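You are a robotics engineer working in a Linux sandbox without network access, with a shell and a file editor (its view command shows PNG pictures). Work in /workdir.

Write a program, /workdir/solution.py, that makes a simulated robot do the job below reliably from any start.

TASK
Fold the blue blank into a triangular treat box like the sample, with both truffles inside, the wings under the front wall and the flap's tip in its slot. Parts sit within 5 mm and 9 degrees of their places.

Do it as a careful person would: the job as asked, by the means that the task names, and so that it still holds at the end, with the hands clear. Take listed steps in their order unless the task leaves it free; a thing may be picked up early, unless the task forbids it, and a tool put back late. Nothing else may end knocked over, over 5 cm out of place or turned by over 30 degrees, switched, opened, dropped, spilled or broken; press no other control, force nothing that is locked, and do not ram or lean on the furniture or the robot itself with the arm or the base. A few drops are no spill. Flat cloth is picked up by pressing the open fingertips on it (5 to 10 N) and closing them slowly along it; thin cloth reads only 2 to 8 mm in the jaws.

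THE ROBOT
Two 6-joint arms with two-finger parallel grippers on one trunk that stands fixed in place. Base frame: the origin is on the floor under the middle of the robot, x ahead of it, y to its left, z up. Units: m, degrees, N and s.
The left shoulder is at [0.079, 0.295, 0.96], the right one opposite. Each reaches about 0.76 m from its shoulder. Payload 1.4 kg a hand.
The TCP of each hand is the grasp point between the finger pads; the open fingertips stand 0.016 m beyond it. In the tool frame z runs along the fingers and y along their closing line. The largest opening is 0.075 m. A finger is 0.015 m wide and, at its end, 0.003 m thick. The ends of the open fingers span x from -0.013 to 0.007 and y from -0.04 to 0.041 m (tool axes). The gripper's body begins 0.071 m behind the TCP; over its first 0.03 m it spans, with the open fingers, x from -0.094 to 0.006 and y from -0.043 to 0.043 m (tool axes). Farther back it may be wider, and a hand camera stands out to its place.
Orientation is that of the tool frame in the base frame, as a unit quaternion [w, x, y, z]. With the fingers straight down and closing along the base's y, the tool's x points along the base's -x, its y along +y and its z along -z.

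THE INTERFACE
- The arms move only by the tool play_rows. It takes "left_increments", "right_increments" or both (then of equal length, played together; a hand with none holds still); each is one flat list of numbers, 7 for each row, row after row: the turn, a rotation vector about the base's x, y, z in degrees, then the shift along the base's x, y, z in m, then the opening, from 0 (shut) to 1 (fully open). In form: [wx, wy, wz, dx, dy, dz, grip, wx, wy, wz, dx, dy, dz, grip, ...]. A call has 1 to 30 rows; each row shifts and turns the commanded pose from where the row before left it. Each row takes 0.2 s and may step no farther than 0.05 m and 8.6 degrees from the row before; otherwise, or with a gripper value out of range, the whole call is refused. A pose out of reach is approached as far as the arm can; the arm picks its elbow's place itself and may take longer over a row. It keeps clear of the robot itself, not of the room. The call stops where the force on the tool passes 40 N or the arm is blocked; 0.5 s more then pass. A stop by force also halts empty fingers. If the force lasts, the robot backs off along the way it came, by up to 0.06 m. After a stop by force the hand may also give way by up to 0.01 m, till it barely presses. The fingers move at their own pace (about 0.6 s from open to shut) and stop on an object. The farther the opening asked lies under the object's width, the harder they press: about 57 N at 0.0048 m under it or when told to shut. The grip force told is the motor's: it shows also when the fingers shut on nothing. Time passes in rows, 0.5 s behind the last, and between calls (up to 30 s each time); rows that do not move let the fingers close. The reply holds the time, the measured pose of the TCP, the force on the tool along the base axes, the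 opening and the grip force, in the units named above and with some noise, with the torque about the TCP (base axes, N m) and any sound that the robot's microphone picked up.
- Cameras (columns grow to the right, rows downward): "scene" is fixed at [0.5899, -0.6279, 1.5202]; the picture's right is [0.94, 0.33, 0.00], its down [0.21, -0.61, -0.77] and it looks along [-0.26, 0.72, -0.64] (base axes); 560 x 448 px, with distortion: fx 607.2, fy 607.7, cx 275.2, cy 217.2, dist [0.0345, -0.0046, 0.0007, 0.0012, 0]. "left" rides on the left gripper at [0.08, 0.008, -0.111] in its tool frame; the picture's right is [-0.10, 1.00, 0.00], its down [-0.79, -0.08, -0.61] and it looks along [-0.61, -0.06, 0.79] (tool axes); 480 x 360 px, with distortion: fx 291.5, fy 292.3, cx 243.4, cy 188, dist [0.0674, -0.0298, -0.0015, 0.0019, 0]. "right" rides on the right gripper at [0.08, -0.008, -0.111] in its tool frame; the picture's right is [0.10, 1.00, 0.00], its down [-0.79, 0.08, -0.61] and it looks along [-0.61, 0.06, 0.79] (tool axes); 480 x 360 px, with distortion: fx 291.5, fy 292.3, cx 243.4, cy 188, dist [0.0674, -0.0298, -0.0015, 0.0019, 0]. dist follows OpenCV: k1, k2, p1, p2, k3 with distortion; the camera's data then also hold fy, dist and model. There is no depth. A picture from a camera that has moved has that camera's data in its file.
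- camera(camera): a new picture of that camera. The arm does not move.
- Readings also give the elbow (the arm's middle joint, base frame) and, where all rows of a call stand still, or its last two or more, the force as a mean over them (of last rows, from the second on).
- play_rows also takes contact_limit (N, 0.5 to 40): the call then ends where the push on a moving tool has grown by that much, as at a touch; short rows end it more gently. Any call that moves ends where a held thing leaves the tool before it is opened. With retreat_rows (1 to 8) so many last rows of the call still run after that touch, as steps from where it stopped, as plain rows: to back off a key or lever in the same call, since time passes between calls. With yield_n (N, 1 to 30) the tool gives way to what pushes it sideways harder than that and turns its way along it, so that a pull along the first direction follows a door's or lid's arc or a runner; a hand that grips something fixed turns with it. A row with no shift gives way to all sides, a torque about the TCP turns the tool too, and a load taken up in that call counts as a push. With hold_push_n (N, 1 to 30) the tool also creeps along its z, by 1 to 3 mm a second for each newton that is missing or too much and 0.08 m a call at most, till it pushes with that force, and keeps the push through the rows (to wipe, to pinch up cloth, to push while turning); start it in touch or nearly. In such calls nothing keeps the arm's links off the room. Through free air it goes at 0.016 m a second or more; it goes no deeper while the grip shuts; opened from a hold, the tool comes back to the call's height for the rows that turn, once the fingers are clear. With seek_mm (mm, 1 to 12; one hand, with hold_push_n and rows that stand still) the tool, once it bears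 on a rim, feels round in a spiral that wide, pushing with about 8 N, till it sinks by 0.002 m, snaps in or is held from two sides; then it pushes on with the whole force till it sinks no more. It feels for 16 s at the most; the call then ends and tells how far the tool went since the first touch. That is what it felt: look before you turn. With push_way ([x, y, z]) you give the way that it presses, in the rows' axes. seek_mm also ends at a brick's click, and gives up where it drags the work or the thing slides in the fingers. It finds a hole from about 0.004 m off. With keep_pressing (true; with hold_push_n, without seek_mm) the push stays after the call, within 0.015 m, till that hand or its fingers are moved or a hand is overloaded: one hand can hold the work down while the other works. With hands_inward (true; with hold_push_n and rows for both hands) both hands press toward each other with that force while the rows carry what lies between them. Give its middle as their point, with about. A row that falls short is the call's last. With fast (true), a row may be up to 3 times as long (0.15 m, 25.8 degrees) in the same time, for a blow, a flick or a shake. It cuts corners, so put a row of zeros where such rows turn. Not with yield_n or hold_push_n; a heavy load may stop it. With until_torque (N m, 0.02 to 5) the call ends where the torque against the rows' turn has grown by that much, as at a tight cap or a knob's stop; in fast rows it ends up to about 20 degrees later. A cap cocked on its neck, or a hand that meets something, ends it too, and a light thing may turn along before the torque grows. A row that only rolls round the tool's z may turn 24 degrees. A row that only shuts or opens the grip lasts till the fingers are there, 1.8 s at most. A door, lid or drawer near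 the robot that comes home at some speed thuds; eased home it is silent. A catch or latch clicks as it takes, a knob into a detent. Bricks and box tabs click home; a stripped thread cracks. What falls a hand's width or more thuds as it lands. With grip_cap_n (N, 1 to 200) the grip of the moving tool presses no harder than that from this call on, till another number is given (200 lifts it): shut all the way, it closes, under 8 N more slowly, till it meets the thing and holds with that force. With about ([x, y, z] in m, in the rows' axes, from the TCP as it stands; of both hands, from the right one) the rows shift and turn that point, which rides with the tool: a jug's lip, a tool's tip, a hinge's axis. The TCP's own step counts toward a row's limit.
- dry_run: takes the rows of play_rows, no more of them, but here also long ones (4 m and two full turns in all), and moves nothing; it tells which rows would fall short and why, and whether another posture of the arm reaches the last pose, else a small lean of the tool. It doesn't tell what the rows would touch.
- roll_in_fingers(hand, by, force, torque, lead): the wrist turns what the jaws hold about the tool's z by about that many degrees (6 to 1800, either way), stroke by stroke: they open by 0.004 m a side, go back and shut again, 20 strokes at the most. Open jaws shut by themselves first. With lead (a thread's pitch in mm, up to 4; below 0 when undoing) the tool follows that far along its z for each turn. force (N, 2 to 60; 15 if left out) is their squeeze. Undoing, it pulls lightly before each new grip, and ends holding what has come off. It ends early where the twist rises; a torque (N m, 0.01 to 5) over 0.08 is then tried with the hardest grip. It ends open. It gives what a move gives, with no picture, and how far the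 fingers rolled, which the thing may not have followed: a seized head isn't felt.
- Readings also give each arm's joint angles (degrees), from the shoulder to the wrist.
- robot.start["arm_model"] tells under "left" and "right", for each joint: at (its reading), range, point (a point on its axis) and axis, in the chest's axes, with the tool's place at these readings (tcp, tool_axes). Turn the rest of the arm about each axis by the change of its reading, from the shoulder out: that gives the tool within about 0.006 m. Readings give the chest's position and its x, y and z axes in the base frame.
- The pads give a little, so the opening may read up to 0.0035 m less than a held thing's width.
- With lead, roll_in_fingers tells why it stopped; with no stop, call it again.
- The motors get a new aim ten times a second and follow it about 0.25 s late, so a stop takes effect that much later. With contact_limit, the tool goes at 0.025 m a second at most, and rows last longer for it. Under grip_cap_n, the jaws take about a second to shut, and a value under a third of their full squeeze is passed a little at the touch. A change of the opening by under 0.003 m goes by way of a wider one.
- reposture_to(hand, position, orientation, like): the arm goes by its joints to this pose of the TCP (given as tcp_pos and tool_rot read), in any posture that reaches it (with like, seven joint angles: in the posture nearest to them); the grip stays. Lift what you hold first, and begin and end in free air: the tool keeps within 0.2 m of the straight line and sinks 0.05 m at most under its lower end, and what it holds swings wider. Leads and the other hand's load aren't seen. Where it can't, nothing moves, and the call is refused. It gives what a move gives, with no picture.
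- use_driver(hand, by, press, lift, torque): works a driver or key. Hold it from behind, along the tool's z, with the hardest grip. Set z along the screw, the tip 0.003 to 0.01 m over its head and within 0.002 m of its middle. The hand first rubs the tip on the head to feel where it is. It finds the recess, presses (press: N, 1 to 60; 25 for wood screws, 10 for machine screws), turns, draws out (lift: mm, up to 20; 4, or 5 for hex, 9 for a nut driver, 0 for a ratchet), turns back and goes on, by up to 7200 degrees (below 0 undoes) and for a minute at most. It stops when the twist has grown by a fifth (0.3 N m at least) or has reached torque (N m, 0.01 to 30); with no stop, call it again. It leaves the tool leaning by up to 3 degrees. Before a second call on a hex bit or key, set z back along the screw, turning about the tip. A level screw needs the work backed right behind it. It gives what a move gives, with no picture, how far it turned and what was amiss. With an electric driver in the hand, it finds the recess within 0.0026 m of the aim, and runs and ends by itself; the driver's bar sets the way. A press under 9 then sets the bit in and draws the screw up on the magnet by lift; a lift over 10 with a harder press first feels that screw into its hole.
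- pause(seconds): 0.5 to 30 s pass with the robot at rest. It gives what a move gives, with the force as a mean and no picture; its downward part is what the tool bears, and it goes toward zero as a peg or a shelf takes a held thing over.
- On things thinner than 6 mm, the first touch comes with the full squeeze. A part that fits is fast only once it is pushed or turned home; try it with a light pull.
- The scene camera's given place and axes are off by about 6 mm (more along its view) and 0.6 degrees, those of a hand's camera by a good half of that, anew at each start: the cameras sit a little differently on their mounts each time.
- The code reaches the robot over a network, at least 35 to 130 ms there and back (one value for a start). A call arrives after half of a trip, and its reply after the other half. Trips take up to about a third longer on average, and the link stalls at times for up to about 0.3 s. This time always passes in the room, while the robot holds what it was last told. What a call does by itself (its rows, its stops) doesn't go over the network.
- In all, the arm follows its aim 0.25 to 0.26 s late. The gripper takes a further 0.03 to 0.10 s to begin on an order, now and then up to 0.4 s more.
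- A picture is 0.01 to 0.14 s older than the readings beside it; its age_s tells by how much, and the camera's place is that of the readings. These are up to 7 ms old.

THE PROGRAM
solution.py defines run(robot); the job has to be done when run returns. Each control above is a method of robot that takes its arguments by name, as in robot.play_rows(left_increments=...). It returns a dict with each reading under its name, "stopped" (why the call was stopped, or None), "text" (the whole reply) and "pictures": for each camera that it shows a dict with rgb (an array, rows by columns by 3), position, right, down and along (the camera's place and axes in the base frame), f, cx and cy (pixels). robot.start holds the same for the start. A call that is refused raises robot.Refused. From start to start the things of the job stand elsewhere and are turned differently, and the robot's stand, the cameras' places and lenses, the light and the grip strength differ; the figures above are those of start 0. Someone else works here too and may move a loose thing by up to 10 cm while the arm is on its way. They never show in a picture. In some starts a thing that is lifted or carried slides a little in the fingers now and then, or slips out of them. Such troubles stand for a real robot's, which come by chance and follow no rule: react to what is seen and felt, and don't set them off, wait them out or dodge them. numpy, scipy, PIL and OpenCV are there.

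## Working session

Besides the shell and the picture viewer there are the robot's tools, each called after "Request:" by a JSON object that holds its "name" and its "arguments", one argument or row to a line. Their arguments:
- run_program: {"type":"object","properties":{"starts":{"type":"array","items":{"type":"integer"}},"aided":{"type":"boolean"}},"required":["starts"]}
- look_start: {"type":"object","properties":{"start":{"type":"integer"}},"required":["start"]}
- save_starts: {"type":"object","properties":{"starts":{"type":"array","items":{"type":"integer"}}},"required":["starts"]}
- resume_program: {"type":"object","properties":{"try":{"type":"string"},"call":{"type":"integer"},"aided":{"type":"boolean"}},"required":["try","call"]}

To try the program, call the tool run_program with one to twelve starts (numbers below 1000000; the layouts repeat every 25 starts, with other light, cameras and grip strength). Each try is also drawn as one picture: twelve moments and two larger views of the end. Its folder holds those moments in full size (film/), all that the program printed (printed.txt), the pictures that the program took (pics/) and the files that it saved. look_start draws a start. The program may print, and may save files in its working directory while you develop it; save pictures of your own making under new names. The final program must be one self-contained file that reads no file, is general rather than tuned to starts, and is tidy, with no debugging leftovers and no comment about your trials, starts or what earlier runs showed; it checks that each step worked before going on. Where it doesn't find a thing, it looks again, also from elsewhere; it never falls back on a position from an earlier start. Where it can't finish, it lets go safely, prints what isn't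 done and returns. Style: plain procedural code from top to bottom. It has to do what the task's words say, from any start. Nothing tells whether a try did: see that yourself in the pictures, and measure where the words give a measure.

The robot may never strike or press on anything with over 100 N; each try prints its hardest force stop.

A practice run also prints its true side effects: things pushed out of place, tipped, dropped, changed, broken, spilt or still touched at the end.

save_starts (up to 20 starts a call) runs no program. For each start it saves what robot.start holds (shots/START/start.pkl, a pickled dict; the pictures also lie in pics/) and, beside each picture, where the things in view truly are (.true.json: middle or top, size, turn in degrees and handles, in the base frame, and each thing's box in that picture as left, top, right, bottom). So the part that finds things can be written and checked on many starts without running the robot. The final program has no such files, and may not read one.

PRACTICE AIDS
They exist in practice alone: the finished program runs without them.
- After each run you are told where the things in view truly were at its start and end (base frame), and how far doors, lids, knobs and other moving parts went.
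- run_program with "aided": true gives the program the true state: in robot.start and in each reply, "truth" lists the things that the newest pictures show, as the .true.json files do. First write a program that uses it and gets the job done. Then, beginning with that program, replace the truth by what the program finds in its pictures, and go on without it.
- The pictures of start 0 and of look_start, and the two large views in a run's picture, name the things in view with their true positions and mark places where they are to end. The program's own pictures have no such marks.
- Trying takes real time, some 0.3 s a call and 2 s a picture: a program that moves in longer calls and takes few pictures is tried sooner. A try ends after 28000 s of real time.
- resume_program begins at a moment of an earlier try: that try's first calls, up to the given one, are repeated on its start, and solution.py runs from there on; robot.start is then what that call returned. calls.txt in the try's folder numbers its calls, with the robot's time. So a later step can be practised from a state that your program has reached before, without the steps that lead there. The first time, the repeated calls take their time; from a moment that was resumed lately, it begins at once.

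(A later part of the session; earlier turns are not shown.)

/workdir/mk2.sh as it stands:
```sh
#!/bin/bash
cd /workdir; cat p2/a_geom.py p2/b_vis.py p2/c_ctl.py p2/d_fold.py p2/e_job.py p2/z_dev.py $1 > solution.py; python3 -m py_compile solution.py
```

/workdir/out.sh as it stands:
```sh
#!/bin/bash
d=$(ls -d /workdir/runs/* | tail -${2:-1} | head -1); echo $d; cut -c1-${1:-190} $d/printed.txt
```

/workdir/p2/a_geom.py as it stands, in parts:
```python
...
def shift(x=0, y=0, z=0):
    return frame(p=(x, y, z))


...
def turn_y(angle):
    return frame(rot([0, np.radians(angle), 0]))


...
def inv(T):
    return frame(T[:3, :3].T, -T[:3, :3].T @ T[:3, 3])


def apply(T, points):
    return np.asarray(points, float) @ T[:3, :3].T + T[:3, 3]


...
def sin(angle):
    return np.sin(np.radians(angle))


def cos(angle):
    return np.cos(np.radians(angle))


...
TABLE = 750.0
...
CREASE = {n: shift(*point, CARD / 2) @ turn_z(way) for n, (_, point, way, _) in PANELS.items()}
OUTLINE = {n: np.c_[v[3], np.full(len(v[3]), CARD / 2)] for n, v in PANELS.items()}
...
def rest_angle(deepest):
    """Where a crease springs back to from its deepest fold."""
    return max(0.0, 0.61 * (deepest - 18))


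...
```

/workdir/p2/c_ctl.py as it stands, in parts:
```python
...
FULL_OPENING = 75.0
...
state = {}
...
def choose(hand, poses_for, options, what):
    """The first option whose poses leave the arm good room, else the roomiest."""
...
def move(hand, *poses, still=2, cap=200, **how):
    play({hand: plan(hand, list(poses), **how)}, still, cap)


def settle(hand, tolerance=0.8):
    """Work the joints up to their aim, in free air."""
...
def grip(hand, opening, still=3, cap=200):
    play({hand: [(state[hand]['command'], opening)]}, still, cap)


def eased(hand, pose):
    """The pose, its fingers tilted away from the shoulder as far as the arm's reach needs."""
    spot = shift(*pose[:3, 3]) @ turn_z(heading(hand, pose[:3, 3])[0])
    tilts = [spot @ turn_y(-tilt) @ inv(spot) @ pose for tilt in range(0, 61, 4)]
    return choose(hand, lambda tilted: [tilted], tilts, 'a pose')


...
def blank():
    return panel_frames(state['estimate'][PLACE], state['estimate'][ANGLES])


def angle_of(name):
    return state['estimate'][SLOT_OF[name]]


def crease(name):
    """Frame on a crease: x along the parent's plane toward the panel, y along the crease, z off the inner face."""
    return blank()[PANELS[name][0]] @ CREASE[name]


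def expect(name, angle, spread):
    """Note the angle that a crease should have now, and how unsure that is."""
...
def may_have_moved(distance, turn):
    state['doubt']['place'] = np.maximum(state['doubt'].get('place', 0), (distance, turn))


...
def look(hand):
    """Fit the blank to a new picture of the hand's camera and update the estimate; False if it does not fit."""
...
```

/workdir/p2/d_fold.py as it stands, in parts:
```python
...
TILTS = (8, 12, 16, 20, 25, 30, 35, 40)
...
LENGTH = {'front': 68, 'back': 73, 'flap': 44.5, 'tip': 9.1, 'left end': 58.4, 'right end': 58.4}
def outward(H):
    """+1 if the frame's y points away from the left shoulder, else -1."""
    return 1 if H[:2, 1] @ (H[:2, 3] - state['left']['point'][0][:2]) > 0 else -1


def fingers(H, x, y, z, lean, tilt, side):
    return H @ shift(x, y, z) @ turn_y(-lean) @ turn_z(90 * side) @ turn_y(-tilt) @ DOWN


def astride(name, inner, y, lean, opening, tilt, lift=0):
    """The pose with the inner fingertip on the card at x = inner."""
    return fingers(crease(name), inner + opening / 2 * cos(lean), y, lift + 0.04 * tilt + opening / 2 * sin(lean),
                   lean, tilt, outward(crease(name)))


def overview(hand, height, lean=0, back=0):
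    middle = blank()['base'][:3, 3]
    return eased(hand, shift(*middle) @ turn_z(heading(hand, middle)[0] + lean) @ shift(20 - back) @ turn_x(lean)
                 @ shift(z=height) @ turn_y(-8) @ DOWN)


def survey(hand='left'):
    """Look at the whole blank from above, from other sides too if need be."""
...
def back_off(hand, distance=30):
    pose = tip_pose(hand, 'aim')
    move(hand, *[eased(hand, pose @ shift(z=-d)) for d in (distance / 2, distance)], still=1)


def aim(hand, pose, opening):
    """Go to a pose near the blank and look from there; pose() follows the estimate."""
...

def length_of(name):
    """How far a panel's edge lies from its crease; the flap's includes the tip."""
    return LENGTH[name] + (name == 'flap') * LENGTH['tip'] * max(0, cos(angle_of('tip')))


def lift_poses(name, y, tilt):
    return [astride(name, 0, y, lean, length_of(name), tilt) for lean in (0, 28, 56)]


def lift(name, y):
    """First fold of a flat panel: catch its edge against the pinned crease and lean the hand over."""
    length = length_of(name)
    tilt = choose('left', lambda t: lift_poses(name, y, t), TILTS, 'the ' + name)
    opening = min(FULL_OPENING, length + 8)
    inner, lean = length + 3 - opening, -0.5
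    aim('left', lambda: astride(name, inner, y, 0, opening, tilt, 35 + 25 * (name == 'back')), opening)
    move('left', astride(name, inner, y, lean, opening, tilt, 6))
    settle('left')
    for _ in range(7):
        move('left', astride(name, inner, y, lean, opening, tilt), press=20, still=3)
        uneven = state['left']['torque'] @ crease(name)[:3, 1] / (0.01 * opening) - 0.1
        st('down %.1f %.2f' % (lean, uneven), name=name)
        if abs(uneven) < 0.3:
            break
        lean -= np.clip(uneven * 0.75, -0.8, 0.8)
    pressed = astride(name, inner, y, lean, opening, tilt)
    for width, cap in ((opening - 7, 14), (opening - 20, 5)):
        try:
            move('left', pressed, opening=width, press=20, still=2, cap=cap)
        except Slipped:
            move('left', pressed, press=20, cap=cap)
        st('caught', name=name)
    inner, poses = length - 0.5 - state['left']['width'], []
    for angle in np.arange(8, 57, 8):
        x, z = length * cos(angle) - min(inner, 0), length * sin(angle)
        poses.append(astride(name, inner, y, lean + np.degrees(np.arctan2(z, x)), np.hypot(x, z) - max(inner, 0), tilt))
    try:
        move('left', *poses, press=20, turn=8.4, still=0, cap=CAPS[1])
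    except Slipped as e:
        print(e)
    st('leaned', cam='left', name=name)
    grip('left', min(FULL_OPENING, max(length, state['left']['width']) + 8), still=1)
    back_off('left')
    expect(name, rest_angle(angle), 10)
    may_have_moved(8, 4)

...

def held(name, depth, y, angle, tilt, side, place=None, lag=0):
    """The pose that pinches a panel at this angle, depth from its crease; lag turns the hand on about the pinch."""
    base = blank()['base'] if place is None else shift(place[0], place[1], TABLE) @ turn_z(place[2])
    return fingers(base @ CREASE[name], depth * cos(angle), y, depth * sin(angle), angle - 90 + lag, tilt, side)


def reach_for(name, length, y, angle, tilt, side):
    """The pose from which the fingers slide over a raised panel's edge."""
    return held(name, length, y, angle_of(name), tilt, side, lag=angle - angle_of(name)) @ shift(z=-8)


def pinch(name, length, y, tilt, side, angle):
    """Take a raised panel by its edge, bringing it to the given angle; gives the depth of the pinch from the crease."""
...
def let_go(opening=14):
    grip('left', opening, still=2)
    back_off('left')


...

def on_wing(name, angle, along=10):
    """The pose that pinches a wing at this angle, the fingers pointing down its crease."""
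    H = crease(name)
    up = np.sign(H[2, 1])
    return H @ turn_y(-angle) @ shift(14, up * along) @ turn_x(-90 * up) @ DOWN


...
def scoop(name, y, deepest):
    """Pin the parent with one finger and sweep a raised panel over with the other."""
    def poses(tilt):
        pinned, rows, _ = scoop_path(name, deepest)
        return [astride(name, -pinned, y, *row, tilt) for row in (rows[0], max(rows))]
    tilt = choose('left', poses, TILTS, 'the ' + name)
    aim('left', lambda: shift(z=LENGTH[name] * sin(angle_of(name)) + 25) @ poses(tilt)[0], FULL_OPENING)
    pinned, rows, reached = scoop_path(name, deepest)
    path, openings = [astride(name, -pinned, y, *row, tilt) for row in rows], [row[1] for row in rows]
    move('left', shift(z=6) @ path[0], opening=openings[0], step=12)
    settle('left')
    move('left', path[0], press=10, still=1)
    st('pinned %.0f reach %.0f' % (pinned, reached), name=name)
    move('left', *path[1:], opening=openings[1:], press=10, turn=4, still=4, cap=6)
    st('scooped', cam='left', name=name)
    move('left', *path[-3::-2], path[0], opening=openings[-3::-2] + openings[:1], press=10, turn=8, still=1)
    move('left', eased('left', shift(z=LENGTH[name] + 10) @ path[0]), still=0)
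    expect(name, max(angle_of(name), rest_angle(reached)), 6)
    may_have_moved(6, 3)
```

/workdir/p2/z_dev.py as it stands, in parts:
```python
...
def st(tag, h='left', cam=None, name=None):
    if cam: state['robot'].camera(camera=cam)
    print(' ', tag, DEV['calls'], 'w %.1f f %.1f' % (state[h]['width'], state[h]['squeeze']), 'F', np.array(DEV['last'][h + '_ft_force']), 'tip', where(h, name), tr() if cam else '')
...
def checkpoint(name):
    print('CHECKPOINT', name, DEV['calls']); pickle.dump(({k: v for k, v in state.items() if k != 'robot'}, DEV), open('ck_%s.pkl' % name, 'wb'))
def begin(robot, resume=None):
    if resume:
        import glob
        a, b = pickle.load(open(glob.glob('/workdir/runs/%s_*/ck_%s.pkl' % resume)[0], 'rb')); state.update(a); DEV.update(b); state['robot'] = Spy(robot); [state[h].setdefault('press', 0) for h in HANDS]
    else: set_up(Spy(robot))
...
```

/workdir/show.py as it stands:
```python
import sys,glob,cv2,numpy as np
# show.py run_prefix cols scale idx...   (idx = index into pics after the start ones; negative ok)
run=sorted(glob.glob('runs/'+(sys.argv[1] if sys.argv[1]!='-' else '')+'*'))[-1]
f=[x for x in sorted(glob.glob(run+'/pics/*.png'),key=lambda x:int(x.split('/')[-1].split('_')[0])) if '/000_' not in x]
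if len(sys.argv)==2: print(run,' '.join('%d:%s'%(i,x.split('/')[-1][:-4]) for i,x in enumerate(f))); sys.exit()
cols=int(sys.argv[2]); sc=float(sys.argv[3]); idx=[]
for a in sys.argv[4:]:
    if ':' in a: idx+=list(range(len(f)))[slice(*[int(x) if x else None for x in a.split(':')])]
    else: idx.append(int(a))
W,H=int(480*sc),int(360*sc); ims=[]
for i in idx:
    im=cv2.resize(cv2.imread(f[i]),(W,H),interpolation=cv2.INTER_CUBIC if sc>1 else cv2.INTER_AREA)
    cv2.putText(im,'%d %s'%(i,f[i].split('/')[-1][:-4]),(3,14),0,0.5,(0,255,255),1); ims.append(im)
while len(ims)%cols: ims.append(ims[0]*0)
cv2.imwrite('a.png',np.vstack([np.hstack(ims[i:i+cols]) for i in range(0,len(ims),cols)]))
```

```bash
cd /workdir && ./out.sh 150 | head -24 | sed 's/Rend=92 Lend=89 Rwing=69 Lwing=73//'; python show.py 049 3 1 1:7
```

```text
/workdir/runs/049_start3
Ll 209 True 100/100  j [ 2.8  0.7 -0.3] [489  94 -23] T 490 85 -23  ERR Rwing+5 Lwing+8
  down -0.5 0.74 215 w 61.8 f 0.1 F [ 4.   1.5 21.8] tip [25.1  0.8 -4.2] 
  down -1.1 0.16 216 w 62.0 f 0.1 F [-4.9  1.5 19.3] tip [27.2  1.6 -4. ] 
  caught 217 w 58.8 f 9.9 F [-3.9  1.8 19.2] tip [25.6  1.7 -4.1] 
  caught 218 w 53.0 f 13.1 F [-0.6  2.2 18.9] tip [28.4  1.4 -3.2] 
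  leaned 220 w 40.4 f 0.2 F [-0.4  2.7 19.5] tip [10.4  0.2 13.1] T 490 85 -23 
Ll 224 False 42/102 x2 j [0. 0. 0.] [489  94 -23] T 478 76 -34  ERR flap+22 tip+16 Rwing+5 Lwing+8
Ll 226 True 108/108  j [ 4.1 14.1 -1.5] [481  86 -33] T 478 76 -34  ERR tip+5 Rwing+5 Lwing+8
Ll 228 True 85/87  j [2.7 1.9 0.6] [479  85 -33] T 478 76 -34  ERR Rwing+6 Lwing+8
CHECKPOINT tip0 228
Ll 230 True 102/103  j [-1.5  0.2  0.8] [479  86 -33] T 478 76 -34  ERR tip+3 Rwing+6 Lwing+8
  down -0.5 0.74 236 w 62.0 f 0.0 F [ 3.6  0.4 20.4] tip [27.1 -2.6 -3.5] 
  down -1.1 0.31 237 w 62.0 f 0.1 F [-3.2 -0.1 18.8] tip [27.4 -2.2 -3.7] 
  down -1.3 0.30 238 w 62.0 f 0.0 F [-3.5  0.1 19. ] tip [26.  -2.6 -4. ] 
  down -1.5 0.01 239 w 62.0 f 0.1 F [-2.9 -0.1 19.1] tip [27.8 -2.2 -4. ] 
  caught 240 w 57.2 f 11.7 F [ 4.9 -0.5 15.6] tip [25.6 -3.1 -2.9] 
  caught 241 w 48.8 f 5.1 F [ 3.2 -1.4 20.4] tip [28.4 -2.2 -3.9] 
   STOP 242 stopped in row 7 (left hand): the held thing left the tool; the comman 0.0412 0.0
the arm was stopped in row 7 (left hand): the held thing left the tool; the commanded pose is now the measured one
  leaned 243 w 41.2 f 0.0 F [-1.5 -1.1  2.9] tip [22.8 -3.5 12.9] T 479 79 -34 flap=17 tip=-68 
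Ll 247 True 91/106 x2 j [ 0.1 -1.6 -0.3] [480  88 -34] T 478 77 -34 flap=17 tip=-68  ERR flap-4 tip+72 Rwing+5 Lwing+
CHECKPOINT tip1 247
Ll 249 True 79/97 x2 j [ 0.1 -0.1  0.4] [480  87 -34] T 478 77 -34 flap=17 tip=-68  ERR tip+57 Rwing+5 Lwing+8
```

View /workdir/a.png

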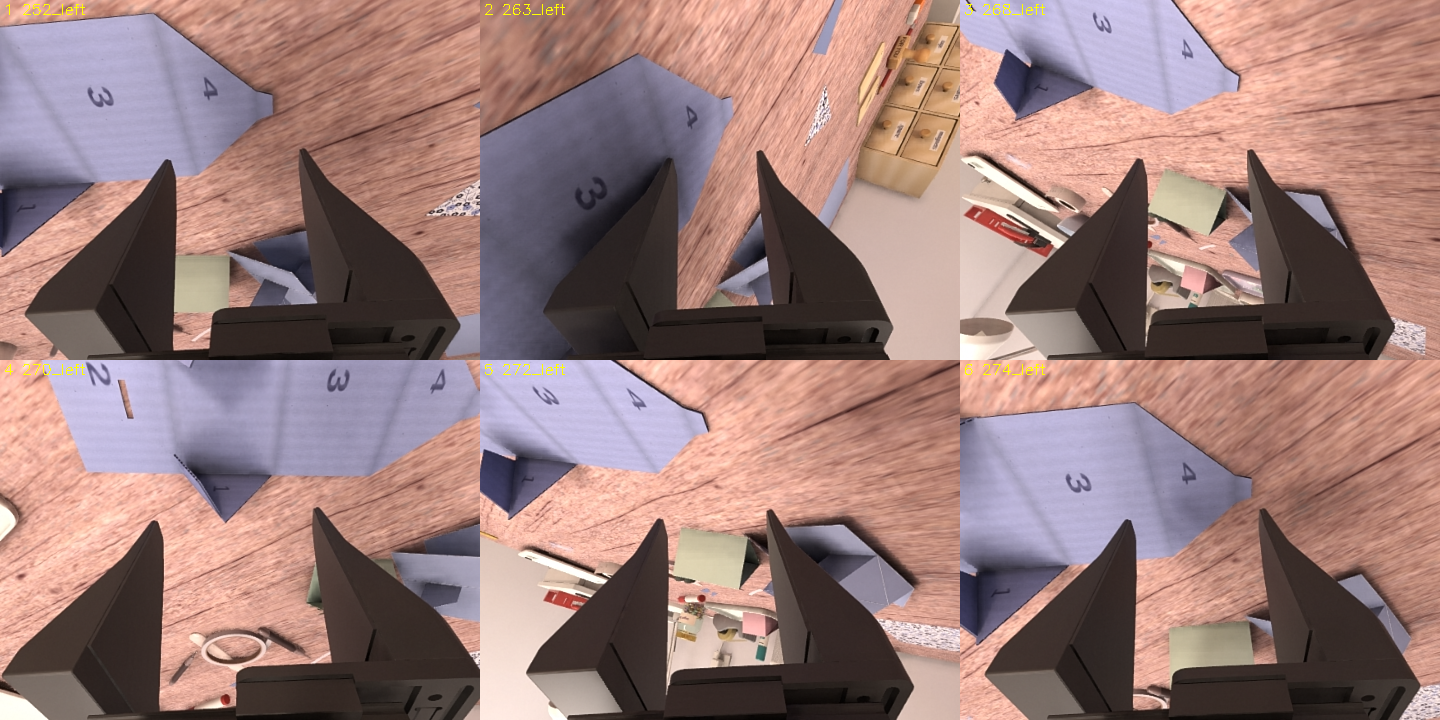

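```bash
cd /workdir
python - <<'E'
s=open('p2/d_fold.py').read()
a=s.index("def astride("); b=s.index("def overview(")
s=s[:a]+'''def astride(name, inner, y, lean, opening, tilt, lift=0):
    """The pose with the inner fingertip at x = inner on the parent, pressed flat on the table."""
    H = blank()['base'] @ CREASE[name]
    return fingers(H, inner + opening / 2 * cos(lean), y, lift + 0.04 * tilt + opening / 2 * sin(lean), lean, tilt, outward(H))


def height_of(name):
    """How high a panel reaches over the table."""
    return apply(blank()[name], OUTLINE[name])[:, 2].max() - TABLE


'''+s[b:]
a=s.index("def length_of"); b=s.index("def held(")
s=s[:a]+'''def lift_poses(name, y, tilt):
    return [astride(name, 0, y, lean, LENGTH[name], tilt) for lean in (0, 28, 56)]


def lift(name, y):
    """First fold of a flat panel: catch its edge against the pinned crease and lean the hand over."""
    length = LENGTH[name]
    tilt = choose('left', lambda t: lift_poses(name, y, t), TILTS, 'the ' + name)
    opening = min(FULL_OPENING, length + 6)
    inner, lean = length + 2.5 - opening, -0.5
    aim('left', lambda: astride(name, inner, y, 0, opening, tilt, 35 + height_of(name)), opening)
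    move('left', astride(name, inner, y, lean, opening, tilt, 6))
    settle('left')
    for _ in range(7):
        pressed = astride(name, inner, y, lean, opening, tilt)
        move('left', pressed, press=20, still=3)
        uneven = state['left']['torque'] @ pressed[:3, 0] * -outward(crease(name)) / (0.01 * opening) - 0.1
        uneven = state['left']['torque'] @ crease(name)[:3, 1] / (0.01 * opening) - 0.1
        st('down %.1f %.2f' % (lean, uneven), name=name)
        if abs(uneven) < 0.3:
            break
        lean -= np.clip(uneven * 0.75, -0.8, 0.8)
    for cap, still in ((5, 6), (9, 2)):
        try:
            grip('left', opening - 15, still, cap)
        except Slipped:
            move('left', pressed, press=20, cap=5)
        st('caught', name=name)
        if state['left']['width'] < opening - 2.5:
            break
    inner, poses = length - 0.5 - state['left']['width'], []
    for angle in np.arange(8, 57, 8):
        x, z = length * cos(angle) - min(inner, 0), length * sin(angle)
        poses.append(astride(name, inner, y, lean + np.degrees(np.arctan2(z, x)), np.hypot(x, z) - max(inner, 0), tilt))
    move('left', *poses, press=20, turn=8.4, still=0, cap=10)
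    st('leaned', cam='left', name=name)
    move('left', poses[-1], opening=min(FULL_OPENING, state['left']['width'] + 10), still=1)
    back_off('left')
    expect(name, rest_angle(angle), 10)
    may_have_moved(8, 4)


def bend_tip():
    """Pinch the tip, which stands off the table, and turn it up over the flap."""
    def pose(way, tilt, drop=0, opening=0):
        slope = angle_of('back') + angle_of('flap')
        H = crease('tip') @ turn_y(slope) @ shift(z=-drop)
        spot = way if drop else slope + angle_of('tip')
        return fingers(H, 3.5 * cos(spot) + opening / 2 * sin(way), 0, 3.5 * sin(spot) - opening / 2 * cos(way), way - 90, tilt, outward(H))
    first = max(42, angle_of('back') + angle_of('flap') + angle_of('tip'))
    drop = crease('tip')[2, 3] - TABLE - 10
    tilt = choose('left', lambda t: [pose(first, t, 0, 14) @ shift(z=-20), pose(first, t), pose(120, t, drop)], TILTS, 'the tip')
    aim('left', lambda: pose(first, tilt, 0, 14) @ shift(z=-40), 30)
    move('left', pose(first, tilt, 0, 18) @ shift(z=-10), opening=14, step=10)
    settle('left')
    look('left')
    move('left', pose(first, tilt, 0, 15), step=5)
    settle('left')
    st('around', cam='left', name='tip')
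    move('left', *[pose(first, tilt, 0, w) for w in (10, 5, 0)], opening=[9, 4.5, 0], still=3)
    st('pinched', cam='left', name='tip')
    move('left', *[pose(first + (120 - first) * t, tilt, drop * t) for t in np.linspace(0.1, 1, 10)], turn=8)
    st('rolled', cam='left', name='tip')
    move('left', *[pose(120 - 45 * t, tilt, drop * (1.01 - t)) for t in np.linspace(0.2, 1, 5)], turn=8, still=1)
    let_go(10)
    may_have_moved(10, 5)


def inspect_tip(expected):
    """Look at the tip from the outer side and, if it stands high, from the inner side too; gives its angle."""
    expect('tip', expected, 25)
    state['doubt'].update(flap=8, back=6)
    for lean in (-32, 32):
        aim('left', lambda: fingers(crease('tip'), -lean / 2, 15 * outward(crease('tip')), 40, lean - angle_of('flap') / 2, 8,
                                    outward(crease('tip'))), 50)
        if angle_of('tip') < 50:
            break
        state['doubt']['tip'] = 12
    return angle_of('tip')


'''+s[b:]
s=s.replace("        uneven = state['left']['torque'] @ pressed[:3, 0] * -outward(crease(name)) / (0.01 * opening) - 0.1\n","")
s=s.replace('''def on_wing(''','''def raise_back():
    """Pinch the near end and tip the base over the back's crease; the table holds the back."""
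    def poses(option):
        deepest, angle, tilt = option
        H = crease('back')
        return [reach_for('left end', 46, -11, angle_of('left end'), tilt, -1)] + [
            H @ turn_y(a) @ inv(H) @ held('left end', 32, -11, angle, tilt, -1) for a in np.linspace(0, deepest, 8)]
    option = choose('left', poses, [(deepest, angle, tilt) for deepest in (52, 45) for angle in (90, 82) for tilt in (12, 20)], 'the back')
    pinch('left end', 46, -11, option[2], -1, angle_of('left end'))
    path = poses(option)[1:]
    move('left', *path, turn=8)
    st('tipped', cam='left')
    move('left', *path[::-1], turn=8)
    let_go(12)
    expect('back', rest_angle(option[0]), 8)
    may_have_moved(10, 5)


def on_wing(''')
s=s.replace("shift(z=LENGTH[name] * sin(angle_of(name)) + 25) @ poses(tilt)[0]","shift(z=height_of(name) + 25) @ poses(tilt)[0]")
s=s.replace("move('left', eased('left', shift(z=LENGTH[name] + 10) @ path[0]), still=0)","move('left', eased('left', shift(z=max(height_of(name), LENGTH[name]) + 15) @ path[0]), still=0)")
open('p2/d_fold.py','w').write(s)
E
cat > e15.py <<'E'
def run(robot):
    begin(robot, ('041', 'c3'))
    raise_back(); survey()
    checkpoint('back1')
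    bend_tip(); inspect_tip(50)
    checkpoint('tip1')
    if angle_of('tip') < 25: return
    scoop('tip', 0, 178); inspect_tip(95)
    checkpoint('tip2')
    if angle_of('tip') < 80: return
    lift('flap', 0); survey()
    checkpoint('flap1')
E
./mk2.sh e15.py
```

```text
(no output)
```

Request:
{"name": "resume_program", "arguments": {
  "try": "runs/041_start3",
  "call": 207,
  "aided": true
}}

```text
start 3: the program ran to its end; ended at 407 s after 43 calls; force stops 0; side effects: none; picture: runs/050_start3/film.png
truly, at the start (base frame, m): blue box blank middle [0.49, 0.089, 0.751], turned 5.0 degrees; gold truffle middle [0.424, -0.15, 0.764], turned -84.0 degrees; gold truffle middle [0.43, -0.208, 0.764], turned -84.0 degrees; ruler middle [0.42, -0.58, 0.751], turned -10.0 degrees; finished sample box middle [0.481, 0.365, 0.782], turned -120.0 degrees; blue box blank tip middle [0.476, 0.244, 0.751], turned to 0.0 degrees (shut 90.0, open 0.0); kitchen scale tare button middle [0.604, -0.615, 0.769], slid to -0.0 (shut 0.0, open 0.002); blue box blank flap middle [0.479, 0.213, 0.751], turned to 0.0 degrees (shut 120.0, open 0.0); long blue card offcut middle [0.611, 0.371, 0.75], its own corners [[0.585, 0.423, 0.75], [0.61, 0.332, 0.75], [0.636, 0.356, 0.75], [0.636, 0.356, 0.75]], 100% lying open; blue box blank back middle [0.484, 0.16, 0.751], turned to 0.0 degrees (shut 120.0, open 0.0); kitchen scale middle [0.69, -0.56, 0.759], turned -90.0 degrees; blue box blank left end middle [0.421, 0.083, 0.751], turned to 0.0 degrees (shut 90.0, open 0.0); truffle dish middle [0.427, -0.179, 0.754], turned -84.0 degrees
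truly, at the end (base frame, m): blue box blank middle [0.469, 0.04, 0.751], turned -29.0 degrees; gold truffle middle [0.424, -0.15, 0.764], turned -84.0 degrees; gold truffle middle [0.43, -0.208, 0.764], turned -84.0 degrees; blue box blank tip middle [0.541, 0.169, 0.793], turned to 0.8 degrees (shut 90.0, open 0.0); blue box blank flap middle [0.527, 0.143, 0.782], turned to 0.8 degrees (shut 120.0, open 0.0); blue box blank back middle [0.502, 0.1, 0.763], turned to 20.1 degrees (shut 120.0, open 0.0); base of the mint box middle [0.673, 0.093, 0.774], turned to -0.0 degrees (shut 0.0, open 19.0); taped front base flap of the blue box middle [0.699, 0.161, 0.77], turned to 0.1 degrees (shut 90.0, open 0.0); back base flap of the blue box middle [0.699, 0.194, 0.754], turned to -0.1 degrees (shut 90.0, open 0.0); blue box blank right end middle [0.512, 0.016, 0.77], turned to 91.6 degrees (shut 90.0, open 0.0); front of the mint box middle [0.696, 0.071, 0.78], turned to -0.0 degrees (shut 0.0, open 19.0); blue box blank left end middle [0.425, 0.064, 0.77], turned to 89.6 degrees (shut 90.0, open 0.0); left base tab of the blue box middle [0.725, 0.2, 0.767], turned to 90.2 degrees (shut 90.0, open 0.0); blue box blank right wing middle [0.493, 0.002, 0.779], turned to 69.0 degrees (shut 90.0, open 0.0); blue box blank left wing middle [0.424, 0.042, 0.779], turned to 73.0 degrees (shut 90.0, open 0.0); lid flap of the mint box middle [0.709, 0.066, 0.77], turned to -0.0 degrees (shut 0.0, open 130.0)
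truly, parts that move: blue box blank tip turns from 90 (shut) to 0 (open) degrees: 0 at the start, 0 to 0.9 on the way, 0.8 at the end; kitchen scale tare button slides from 0 (shut) to 2 (open) mm: -0 at the start, -0 to -0 on the way, -0 at the end; blue box blank flap turns from 120 (shut) to 0 (open) degrees: 0 at the start, 0 to 1.3 on the way, 0.8 at the end; blue box blank back turns from 120 (shut) to 0 (open) degrees: 0 at the start, 0 to 50.6 on the way, 20.1 at the end; blue box blank left end turns from 90 (shut) to 0 (open) degrees: 0 at the start, 0 to 89.7 on the way, 89.6 at the end; blue box blank right wing turns from 90 (shut) to 0 (open) degrees: 69 at the start, 69 to 69 on the way, 69 at the end; blue box blank right end turns from 90 (shut) to 0 (open) degrees: 91.7 at the start, 91.6 to 91.7 on the way, 91.6 at the end; blue box blank left wing turns from 90 (shut) to 0 (open) degrees: 73.1 at the start, 73 to 73.1 on the way, 73 at the end
Ll 209 True 130/133  j [ 1.1 -0.7 -0.4] [491  93 -23] T 490 85 -23 Rend=92 Lend=89 Rwing=69 Lwing=73 ERR Rwing+5 Lwing+8
  around 214 w 11.6 f 0.0 F [ 5.  -1.1 -0.2] tip [  0.6 -10.   31. ] T 490 85 -23 Rend=92 Lend=89 Rwing=69 Lwing=73
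  pinched 216 w 0.4 f 51.5 F [-1.8  1.2 -0.2] tip [  3.4 -10.8  30.8] T 489 85 -23 Rend=92 Lend=89 Rwing=69 Lwing=73
  tipped 218 w 0.4 f 50.8 F [-7.4 -1.4  1.7] tip [-50.9  50.   41.7] T 499 103 -23 t51 back=51 Rend=92 Lend=89 Rwing=69 Lwing=73
Ll 223 True 95/96  j [-0.2  6.1 -0. ] [489  90 -24] T 488 81 -24 back=23 Rend=92 Lend=90 Rwing=69 Lwing=73 ERR Rwing+5 Lwing+8
CHECKPOINT back1 223
Ll 225 True 92/93  j [ 1.4  1.4 -0.2] [488  89 -24] T 488 81 -24 back=23 Rend=92 Lend=90 Rwing=69 Lwing=73 ERR Rwing+5 Lwing+8
Ll 231 True 89/94  j [-1.   0.3 -0.5] [488  89 -24] T 488 79 -24 back=22 Rend=92 Lend=90 Rwing=69 Lwing=73 ERR Rwing+5 Lwing+8
  around 237 w 14.4 f 0.0 F [ 9.8  3.3 -2.2] tip [  4.4   4.5 -10. ] T 483 69 -26 back=21 Rend=92 Lend=90 Rwing=69 Lwing=73
  pinched 239 w 0.0 f 39.0 F [ 7.9  3.8 -3.1] tip [ 1.2  1.8 -3.4] T 483 69 -26 back=21 Rend=92 Lend=90 Rwing=69 Lwing=73
  rolled 241 w 0.0 f 39.0 F [-0.2 -0.6  2.3] tip [-16.9   0.1 -26.3] T 469 40 -30 t1 back=20 Rend=92 Lend=90 Rwing=69 Lwing=73
Ll 246 False   j [0. 0. 0.] [488  89 -24] T 469 40 -29 back=20 Rend=92 Lend=90 Rwing=69 Lwing=73 ERR tip+49 Rwing+5 Lwing+8
Ll 248 True 111/115  j [-3.8 41.9 -1.3] [471  53 -29] T 469 40 -29 back=20 Rend=92 Lend=90 Rwing=69 Lwing=73 ERR tip+33 Rwing+5 Lwing+8
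Ll 250 True 79/82  j [1.1 2.8 0.4] [472  52 -29] T 469 40 -29 back=20 Rend=92 Lend=90 Rwing=69 Lwing=73 ERR flap-3 tip+23 Rwing+5 Lwing+8
CHECKPOINT tip1 250
```

```bash
cd /workdir && ls && cat p2/a_geom.py p2/b_vis.py
```

```text
__pycache__
a.png
an1.py
an2.py
an3.py
an4.py
an5.py
an6.py
an7.py
an8.py
b.png
ba.py
e1.py
e10.py
e11.py
e12.py
e13.py
e14.py
e15.py
e16.py
e17.py
e2.py
e3.py
e4.py
e5.py
geo.py
lib_dev.py
m0.png
m12.png
m18.png
m6.png
mk.sh
mk2.sh
mock.py
mock2.py
obs.pkl
out.sh
p2
parts
pics
rect.py
runs
shots
show.py
solution.py
start0
top.py
import cv2
import numpy as np
from scipy.spatial.transform import Rotation

# ---------------------------------------------------------------- geometry
# Lengths are in mm and angles in degrees, except joint angles (radians).


def rot(vector):
    return cv2.Rodrigues(np.asarray(vector, float))[0]


def rotvec(R):
    return Rotation.from_matrix(R).as_rotvec()


def frame(R=np.eye(3), p=(0, 0, 0)):
    T = np.eye(4)
    T[:3, :3], T[:3, 3] = R, p
    return T


def shift(x=0, y=0, z=0):
    return frame(p=(x, y, z))


def turn_x(angle):
    return frame(rot([np.radians(angle), 0, 0]))


def turn_y(angle):
    return frame(rot([0, np.radians(angle), 0]))


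def turn_z(angle):
    return frame(rot([0, 0, np.radians(angle)]))


def inv(T):
    return frame(T[:3, :3].T, -T[:3, :3].T @ T[:3, 3])


def apply(T, points):
    return np.asarray(points, float) @ T[:3, :3].T + T[:3, 3]


def nearest_rotation(M):
    U, _, V = np.linalg.svd(M)
    return U @ V


def gap(A, B):
    """Shift and rotation vector that lead from pose A to pose B."""
    return np.r_[B[:3, 3] - A[:3, 3], rotvec(B[:3, :3] @ A[:3, :3].T)]


def between(A, B, step, turn):
    """Poses from A (left out) to B, at most step and turn apart."""
    d = gap(A, B)
    n = int(np.ceil(max(1, np.linalg.norm(d[:3]) / step, np.degrees(np.linalg.norm(d[3:])) / turn)))
    return [frame(rot(d[3:] * t) @ A[:3, :3], A[:3, 3] + d[:3] * t) for t in np.arange(1, n + 1) / n]


def sin(angle):
    return np.sin(np.radians(angle))


def cos(angle):
    return np.cos(np.radians(angle))


def wrap(angle):
    return (angle + 180) % 360 - 180


# ---------------------------------------------------------------- the blank
# Its frame: origin in the middle of the base, x along the ridge, y toward the back wall.

TABLE = 750.0
CARD = 1.5
# name: parent, a point on the crease, the way the flat panel points from it, flat outline
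PANELS = {
    'base': (None, (0, 0), 0, [(-50, -35), (50, -35), (50, 35), (-50, 35)]),
    'front': ('base', (0, -35), -90, [(-50, -35), (-50, -103), (50, -103), (50, -35)]),
    'back': ('base', (0, 35), 90, [(50, 35), (50, 107.2), (-50, 107.2), (-50, 35)]),
    'flap': ('back', (0, 107.2), 90, [(50, 107.2), (9.05, 151.35), (-9.05, 151.35), (-50, 107.2)]),
    'tip': ('flap', (0, 151.35), 90, [(9.05, 151.35), (5.9, 160.5), (-5.9, 160.5), (-9.05, 151.35)]),
    'right end': ('base', (50, 0), 0, [(50, -33.4), (108.4, 0), (50, 33.4)]),
    'left end': ('base', (-50, 0), 180, [(-50, 33.4), (-108.4, 0), (-50, -33.4)]),
    'right wing': ('right end', (79.3, -16.65), -60, [(55.5, -30.4), (68.8, -47.6), (103, -27.9), (103.15, -2.9)]),
    'left wing': ('left end', (-79.3, -16.65), -120, [(-103.15, -2.9), (-103, -27.9), (-68.8, -47.6), (-55.5, -30.4)]),
}
NAMES = list(PANELS)
FOLDS = NAMES[1:]
PATTERNED = ('front', 'flap')
CREASE = {n: shift(*point, CARD / 2) @ turn_z(way) for n, (_, point, way, _) in PANELS.items()}
OUTLINE = {n: np.c_[v[3], np.full(len(v[3]), CARD / 2)] for n, v in PANELS.items()}


def panel_frames(place, angles):
    """For each panel the transform from the flat blank to the room."""
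    frames = {'base': shift(place[0], place[1], TABLE) @ turn_z(place[2])}
    for n, angle in zip(FOLDS, angles):
        frames[n] = frames[PANELS[n][0]] @ CREASE[n] @ turn_y(-angle) @ inv(CREASE[n])
    return frames


def rest_angle(deepest):
    """Where a crease springs back to from its deepest fold."""
    return max(0.0, 0.61 * (deepest - 18))


def rim_samples():
    """Points along the panels' edges, with each one's panel and its edge's direction."""
    owner, points, along = [], [], []
    for k, n in enumerate(NAMES):
        for a, b in zip(OUTLINE[n], np.roll(OUTLINE[n], -1, 0)):
            length = np.linalg.norm(b - a)
            for s in np.linspace(2.5, length - 2.5, int(length / (1.5 if n == 'tip' else 3.5))):
                owner.append(k)
                along.append((b - a) / length)
                points.append(a + s * along[-1])
    return np.array(owner), np.array(points), np.array(along)


RIM_OWNER, RIM, RIM_ALONG = rim_samples()


# ---------------------------------------------------------------- arm model

JOINTS = [0, 1, 3, 4, 5, 6]
TIP = shift(4, 0, 15)
DOWN = frame(np.diag([-1.0, 1, -1]))


def make_arm(start, hand):
    model, chest = start['arm_model'][hand], np.array(start['chest position'])
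    axes = np.array(model['axis'])[JOINTS]
    side = 1 if hand == 'left' else -1
    camera_axes = [[-0.0975 * side, -0.7871, -0.609], [0.9952, -0.077 * side, -0.0597 * side], [0, -0.612, 0.7908]]
    arm = dict(zero=np.radians(model['at'])[JOINTS], range=np.radians(model['range'])[JOINTS],
               axis=axes / np.linalg.norm(axes, axis=1)[:, None], point=(np.array(model['point'])[JOINTS] + chest) * 1000,
               tool=frame(nearest_rotation(np.array(model['tool_axes']).T), (np.array(model['tcp']) + chest) * 1000) @ TIP,
               mount_read=inv(TIP) @ frame(nearest_rotation(camera_axes), (80, 8 * side, -111)))
    arm['mount'] = arm['mount_read']
    return arm


def forward(arm, q, jacobian=False):
    """Pose of the point between the fingertips."""
    T, axes, points = np.eye(4), [], []
    for axis, point, angle in zip(arm['axis'], arm['point'], q - arm['zero']):
        axes.append(T[:3, :3] @ axis)
        points.append(apply(T, point))
        R = rot(axis * angle)
        T = T @ frame(R, point - R @ point)
    T = T @ arm['tool']
    if jacobian:
        return T, np.vstack([np.cross(axes, T[:3, 3] - points).T, np.transpose(axes)])
    return T


def inverse(arm, pose, q):
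    weight = np.array([1e-3] * 3 + [1] * 3)
    for _ in range(30):
        T, J = forward(arm, q, True)
        error, J = gap(T, pose) * weight, J * weight[:, None]
        if np.abs(error).max() < 1e-6:
            break
        step = np.linalg.solve(J.T @ J + 1e-6 * np.eye(6), J.T @ error)
        q = q + step * min(1, 0.4 / np.abs(step).max())
    return q


# ---------------------------------------------------------------- pictures


def camera_pose(picture):
    axes = np.c_[picture['right'], picture['down'], picture['along']]
    return frame(nearest_rotation(axes), np.array(picture['position']) * 1000)


def project(picture, camera, points):
    local = apply(inv(camera), points)
    x, y = np.moveaxis(local[..., :2] / np.maximum(local[..., 2:], 1), -1, 0)
    k1, k2, p1, p2, _ = picture['dist']
    r2 = np.minimum(x * x + y * y, 2.0)
    radial = 1 + k1 * r2 + k2 * r2 * r2
    return np.stack([picture['f'] * (x * radial + 2 * p1 * x * y + p2 * (r2 + 2 * x * x)) + picture['cx'],
                     picture['fy'] * (y * radial + p1 * (r2 + 2 * y * y) + 2 * p2 * x * y) + picture['cy']], -1)


def rays(picture, camera, pixels):
    K = np.array([[picture['f'], 0, picture['cx']], [0, picture['fy'], picture['cy']], [0, 0, 1]])
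    flat = cv2.undistortPoints(np.asarray(pixels, float).reshape(-1, 1, 2), K, np.array(picture['dist']))[:, 0]
    return np.c_[flat, np.ones(len(flat))] @ camera[:3, :3].T


def sample(image, pixels):
    """Image values at the pixels; NaN outside."""
    grid = pixels.astype(np.float32).reshape(len(pixels), -1, 2)
    values = cv2.remap(image, grid[..., 0], grid[..., 1], cv2.INTER_LINEAR,
                       borderMode=cv2.BORDER_CONSTANT, borderValue=np.nan)
    return values.reshape(pixels.shape[:-1])


def blueness(picture):
    """How much bluer than red each pixel is; NaN on the dark robot."""
    rgb = picture['rgb'].astype(np.float32)
    blue = (rgb[..., 2] - rgb[..., 0]) / (rgb.sum(2) + 30)
    smooth = cv2.GaussianBlur(rgb, (0, 0), 0.8)
    dark = ((smooth.max(2) < 95) & (np.ptp(smooth, axis=2) < 22)).astype(np.uint8)
    dark = cv2.dilate(cv2.morphologyEx(dark, cv2.MORPH_OPEN, np.ones((3, 3), np.uint8)), np.ones((5, 5), np.uint8))
    blue[dark > 0] = np.nan
    return blue


def first_hit(frames, origin, directions):
    """For each ray the first panel it meets (-1: none) and how blue that face is."""
    depth, panel, level = np.full(len(directions), np.inf), np.full(len(directions), -1), np.zeros(len(directions))
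    for k, n in enumerate(NAMES):
        o, d = apply(inv(frames[n]), origin), directions @ frames[n][:3, :3]
        t = (CARD / 2 - o[2]) / (d[:, 2] + 1e-12)
        corner = OUTLINE[n][:, :2]
        side = np.roll(corner, -1, 0) - corner
        offset = (o[:2] + t[:, None] * d[:, :2])[:, None] - corner
        hit = (side[:, 0] * offset[..., 1] >= side[:, 1] * offset[..., 0]).all(1) & (t > 0) & (t < depth)
        depth[hit], panel[hit], level[hit] = t[hit], k, 0.5 if o[2] < 0 and n in PATTERNED else 1
    return panel, level


def rim_points(frames, chosen=slice(None), ahead=0):
    T = np.array([frames[n] for n in NAMES])[RIM_OWNER[chosen]]
    return np.einsum('nij,nj->ni', T[:, :3, :3], RIM[chosen] + ahead * RIM_ALONG[chosen]) + T[:, :3, 3]


def expected_edges(picture, camera, frames):
    """Rim points that should show as a step in blueness: index, pixel, normal toward the less blue side, step."""
    points = rim_points(frames)
    pixels = project(picture, camera, points)
    along = project(picture, camera, rim_points(frames, ahead=0.5)) - pixels
    normal = np.c_[along[:, 1], -along[:, 0]] / (np.linalg.norm(along, axis=1)[:, None] + 1e-9)
    probes = np.concatenate([pixels + k * normal for k in (-3.5, -1, 1, 3.5)])
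    panel, level = (v.reshape(4, -1) for v in first_hit(frames, camera[:3, 3], rays(picture, camera, probes)))
    step = level[1] - level[2]
    good = ((panel[1] == RIM_OWNER) | (panel[2] == RIM_OWNER)) & (level[0] == level[1]) & (level[2] == level[3])
    good &= (step != 0) & (apply(inv(camera), points)[:, 2] > 30)
    good &= ((pixels > 4) & (pixels < np.array(picture['rgb'].shape[1::-1]) - 5)).all(1)
    index = np.nonzero(good)[0]
    return index, pixels[index], normal[index] * np.sign(step[index, None]), np.abs(step[index])


def find_steps(blue, pixels, normal, step, reach):
    """How far along its normal each expected step lies; NaN where there is none."""
    offsets = np.arange(-reach - 3, reach + 3.01, 0.5)
    line = pixels[:, None] + offsets[:, None] * normal[:, None]
    profile = sum(sample(blue, line + k * normal[:, None, ::-1] * [-1, 1]) for k in (-1, 0, 1)) / 3
    windows = np.lib.stride_tricks.sliding_window_view(profile, 13, axis=1)
    drop = np.nan_to_num(windows[..., :6].mean(2) - windows[..., 7:].mean(2), nan=-1)
    best = (drop * (1 - 0.3 * (offsets[6:-6] / reach) ** 2)).argmax(1)
    window, drop = windows[np.arange(len(best)), best], drop[np.arange(len(best)), best]
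    high, low = window[:, :2].mean(1), window[:, -2:].mean(1)
    fine = (((window - low[:, None]) / (high - low + 1e-9)[:, None]).sum(1) - 6.5) / 2
    found = (drop > 0.06 * step) & (best > 0) & (best < len(offsets) - 13) & (np.abs(fine) < 2)
    return np.where(found, offsets[best + 6] + fine, np.nan)


def edge_score(blurred, pixels, normal, reach):
    """How well a blurred picture supports the expected steps, summed over the last axis."""
    drop = sample(blurred, pixels - reach * normal) - sample(blurred, pixels + reach * normal)
    return np.nan_to_num(np.clip(drop / 0.12, -1, 1)).sum(-1)


def fingertip_pixel(picture, guess):
    """The end of the dark finger that points up the picture near guess, or None."""
    zoom, left, top = 6, int(guess[0]) - 32, int(guess[1]) - 28
    grey = picture['rgb'][top:top + 64, left:left + 64].astype(np.float32).mean(2)
    dark, bright = np.percentile(grey[-10:], 8), np.median(grey[:30])
    if bright - dark < 50:
        return None
    mask = cv2.resize(grey, None, fx=zoom, fy=zoom, interpolation=cv2.INTER_CUBIC) < (dark + bright) / 2
    labels = cv2.connectedComponents(cv2.morphologyEx(mask.astype(np.uint8), cv2.MORPH_OPEN, np.ones((11, 11), np.uint8)))[1]
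    mask = labels == np.bincount(labels[-1], minlength=2)[1:].argmax() + 1
    width = mask.sum(1)
    end = np.argmax(width >= 3 * zoom)
    if not (zoom <= end <= 54 * zoom and 4 * zoom < width[end + 2 * zoom] < 10 * zoom):
        return None
    column = np.nonzero(mask[end + zoom:end + 2 * zoom])[1].mean()
    return np.array([left + (column + 0.5) / zoom - 0.5, top + end / zoom - 0.5])


def flat_candidates(picture, camera):
    """Places (x, y, yaw) where a flat blank fits the picture, the best first, each with its score."""
    cell, corner, half = 3, np.array([130, -330]), 60
    x, y = np.meshgrid(corner[0] + cell * np.arange(250), corner[1] + cell * np.arange(290))
    plan = sample(blueness(picture), project(picture, camera, np.stack([x, y, np.full(x.shape, TABLE)], -1)))
    plan = np.nan_to_num(np.clip((plan - 0.015) * 30, -1, 1))
    found = []
    for yaw in range(-180, 180, 4):
        shape = np.zeros((2 * half + 1, 2 * half + 1), np.uint8)
        for outline in OUTLINE.values():
            cv2.fillPoly(shape, [np.round(apply(turn_z(yaw), outline)[:, :2] / cell + half).astype(np.int32)], 1)
        border = cv2.dilate(shape, np.ones((9, 9), np.uint8)) - shape
        scores = cv2.matchTemplate(plan, (shape / shape.sum() - border / border.sum()).astype(np.float32) / 2, cv2.TM_CCORR)
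        row, column = np.unravel_index(scores.argmax(), scores.shape)
        found.append((float(scores.max()), (*(corner + cell * (np.array([column, row]) + half)), yaw)))
    return sorted(found, reverse=True)
```

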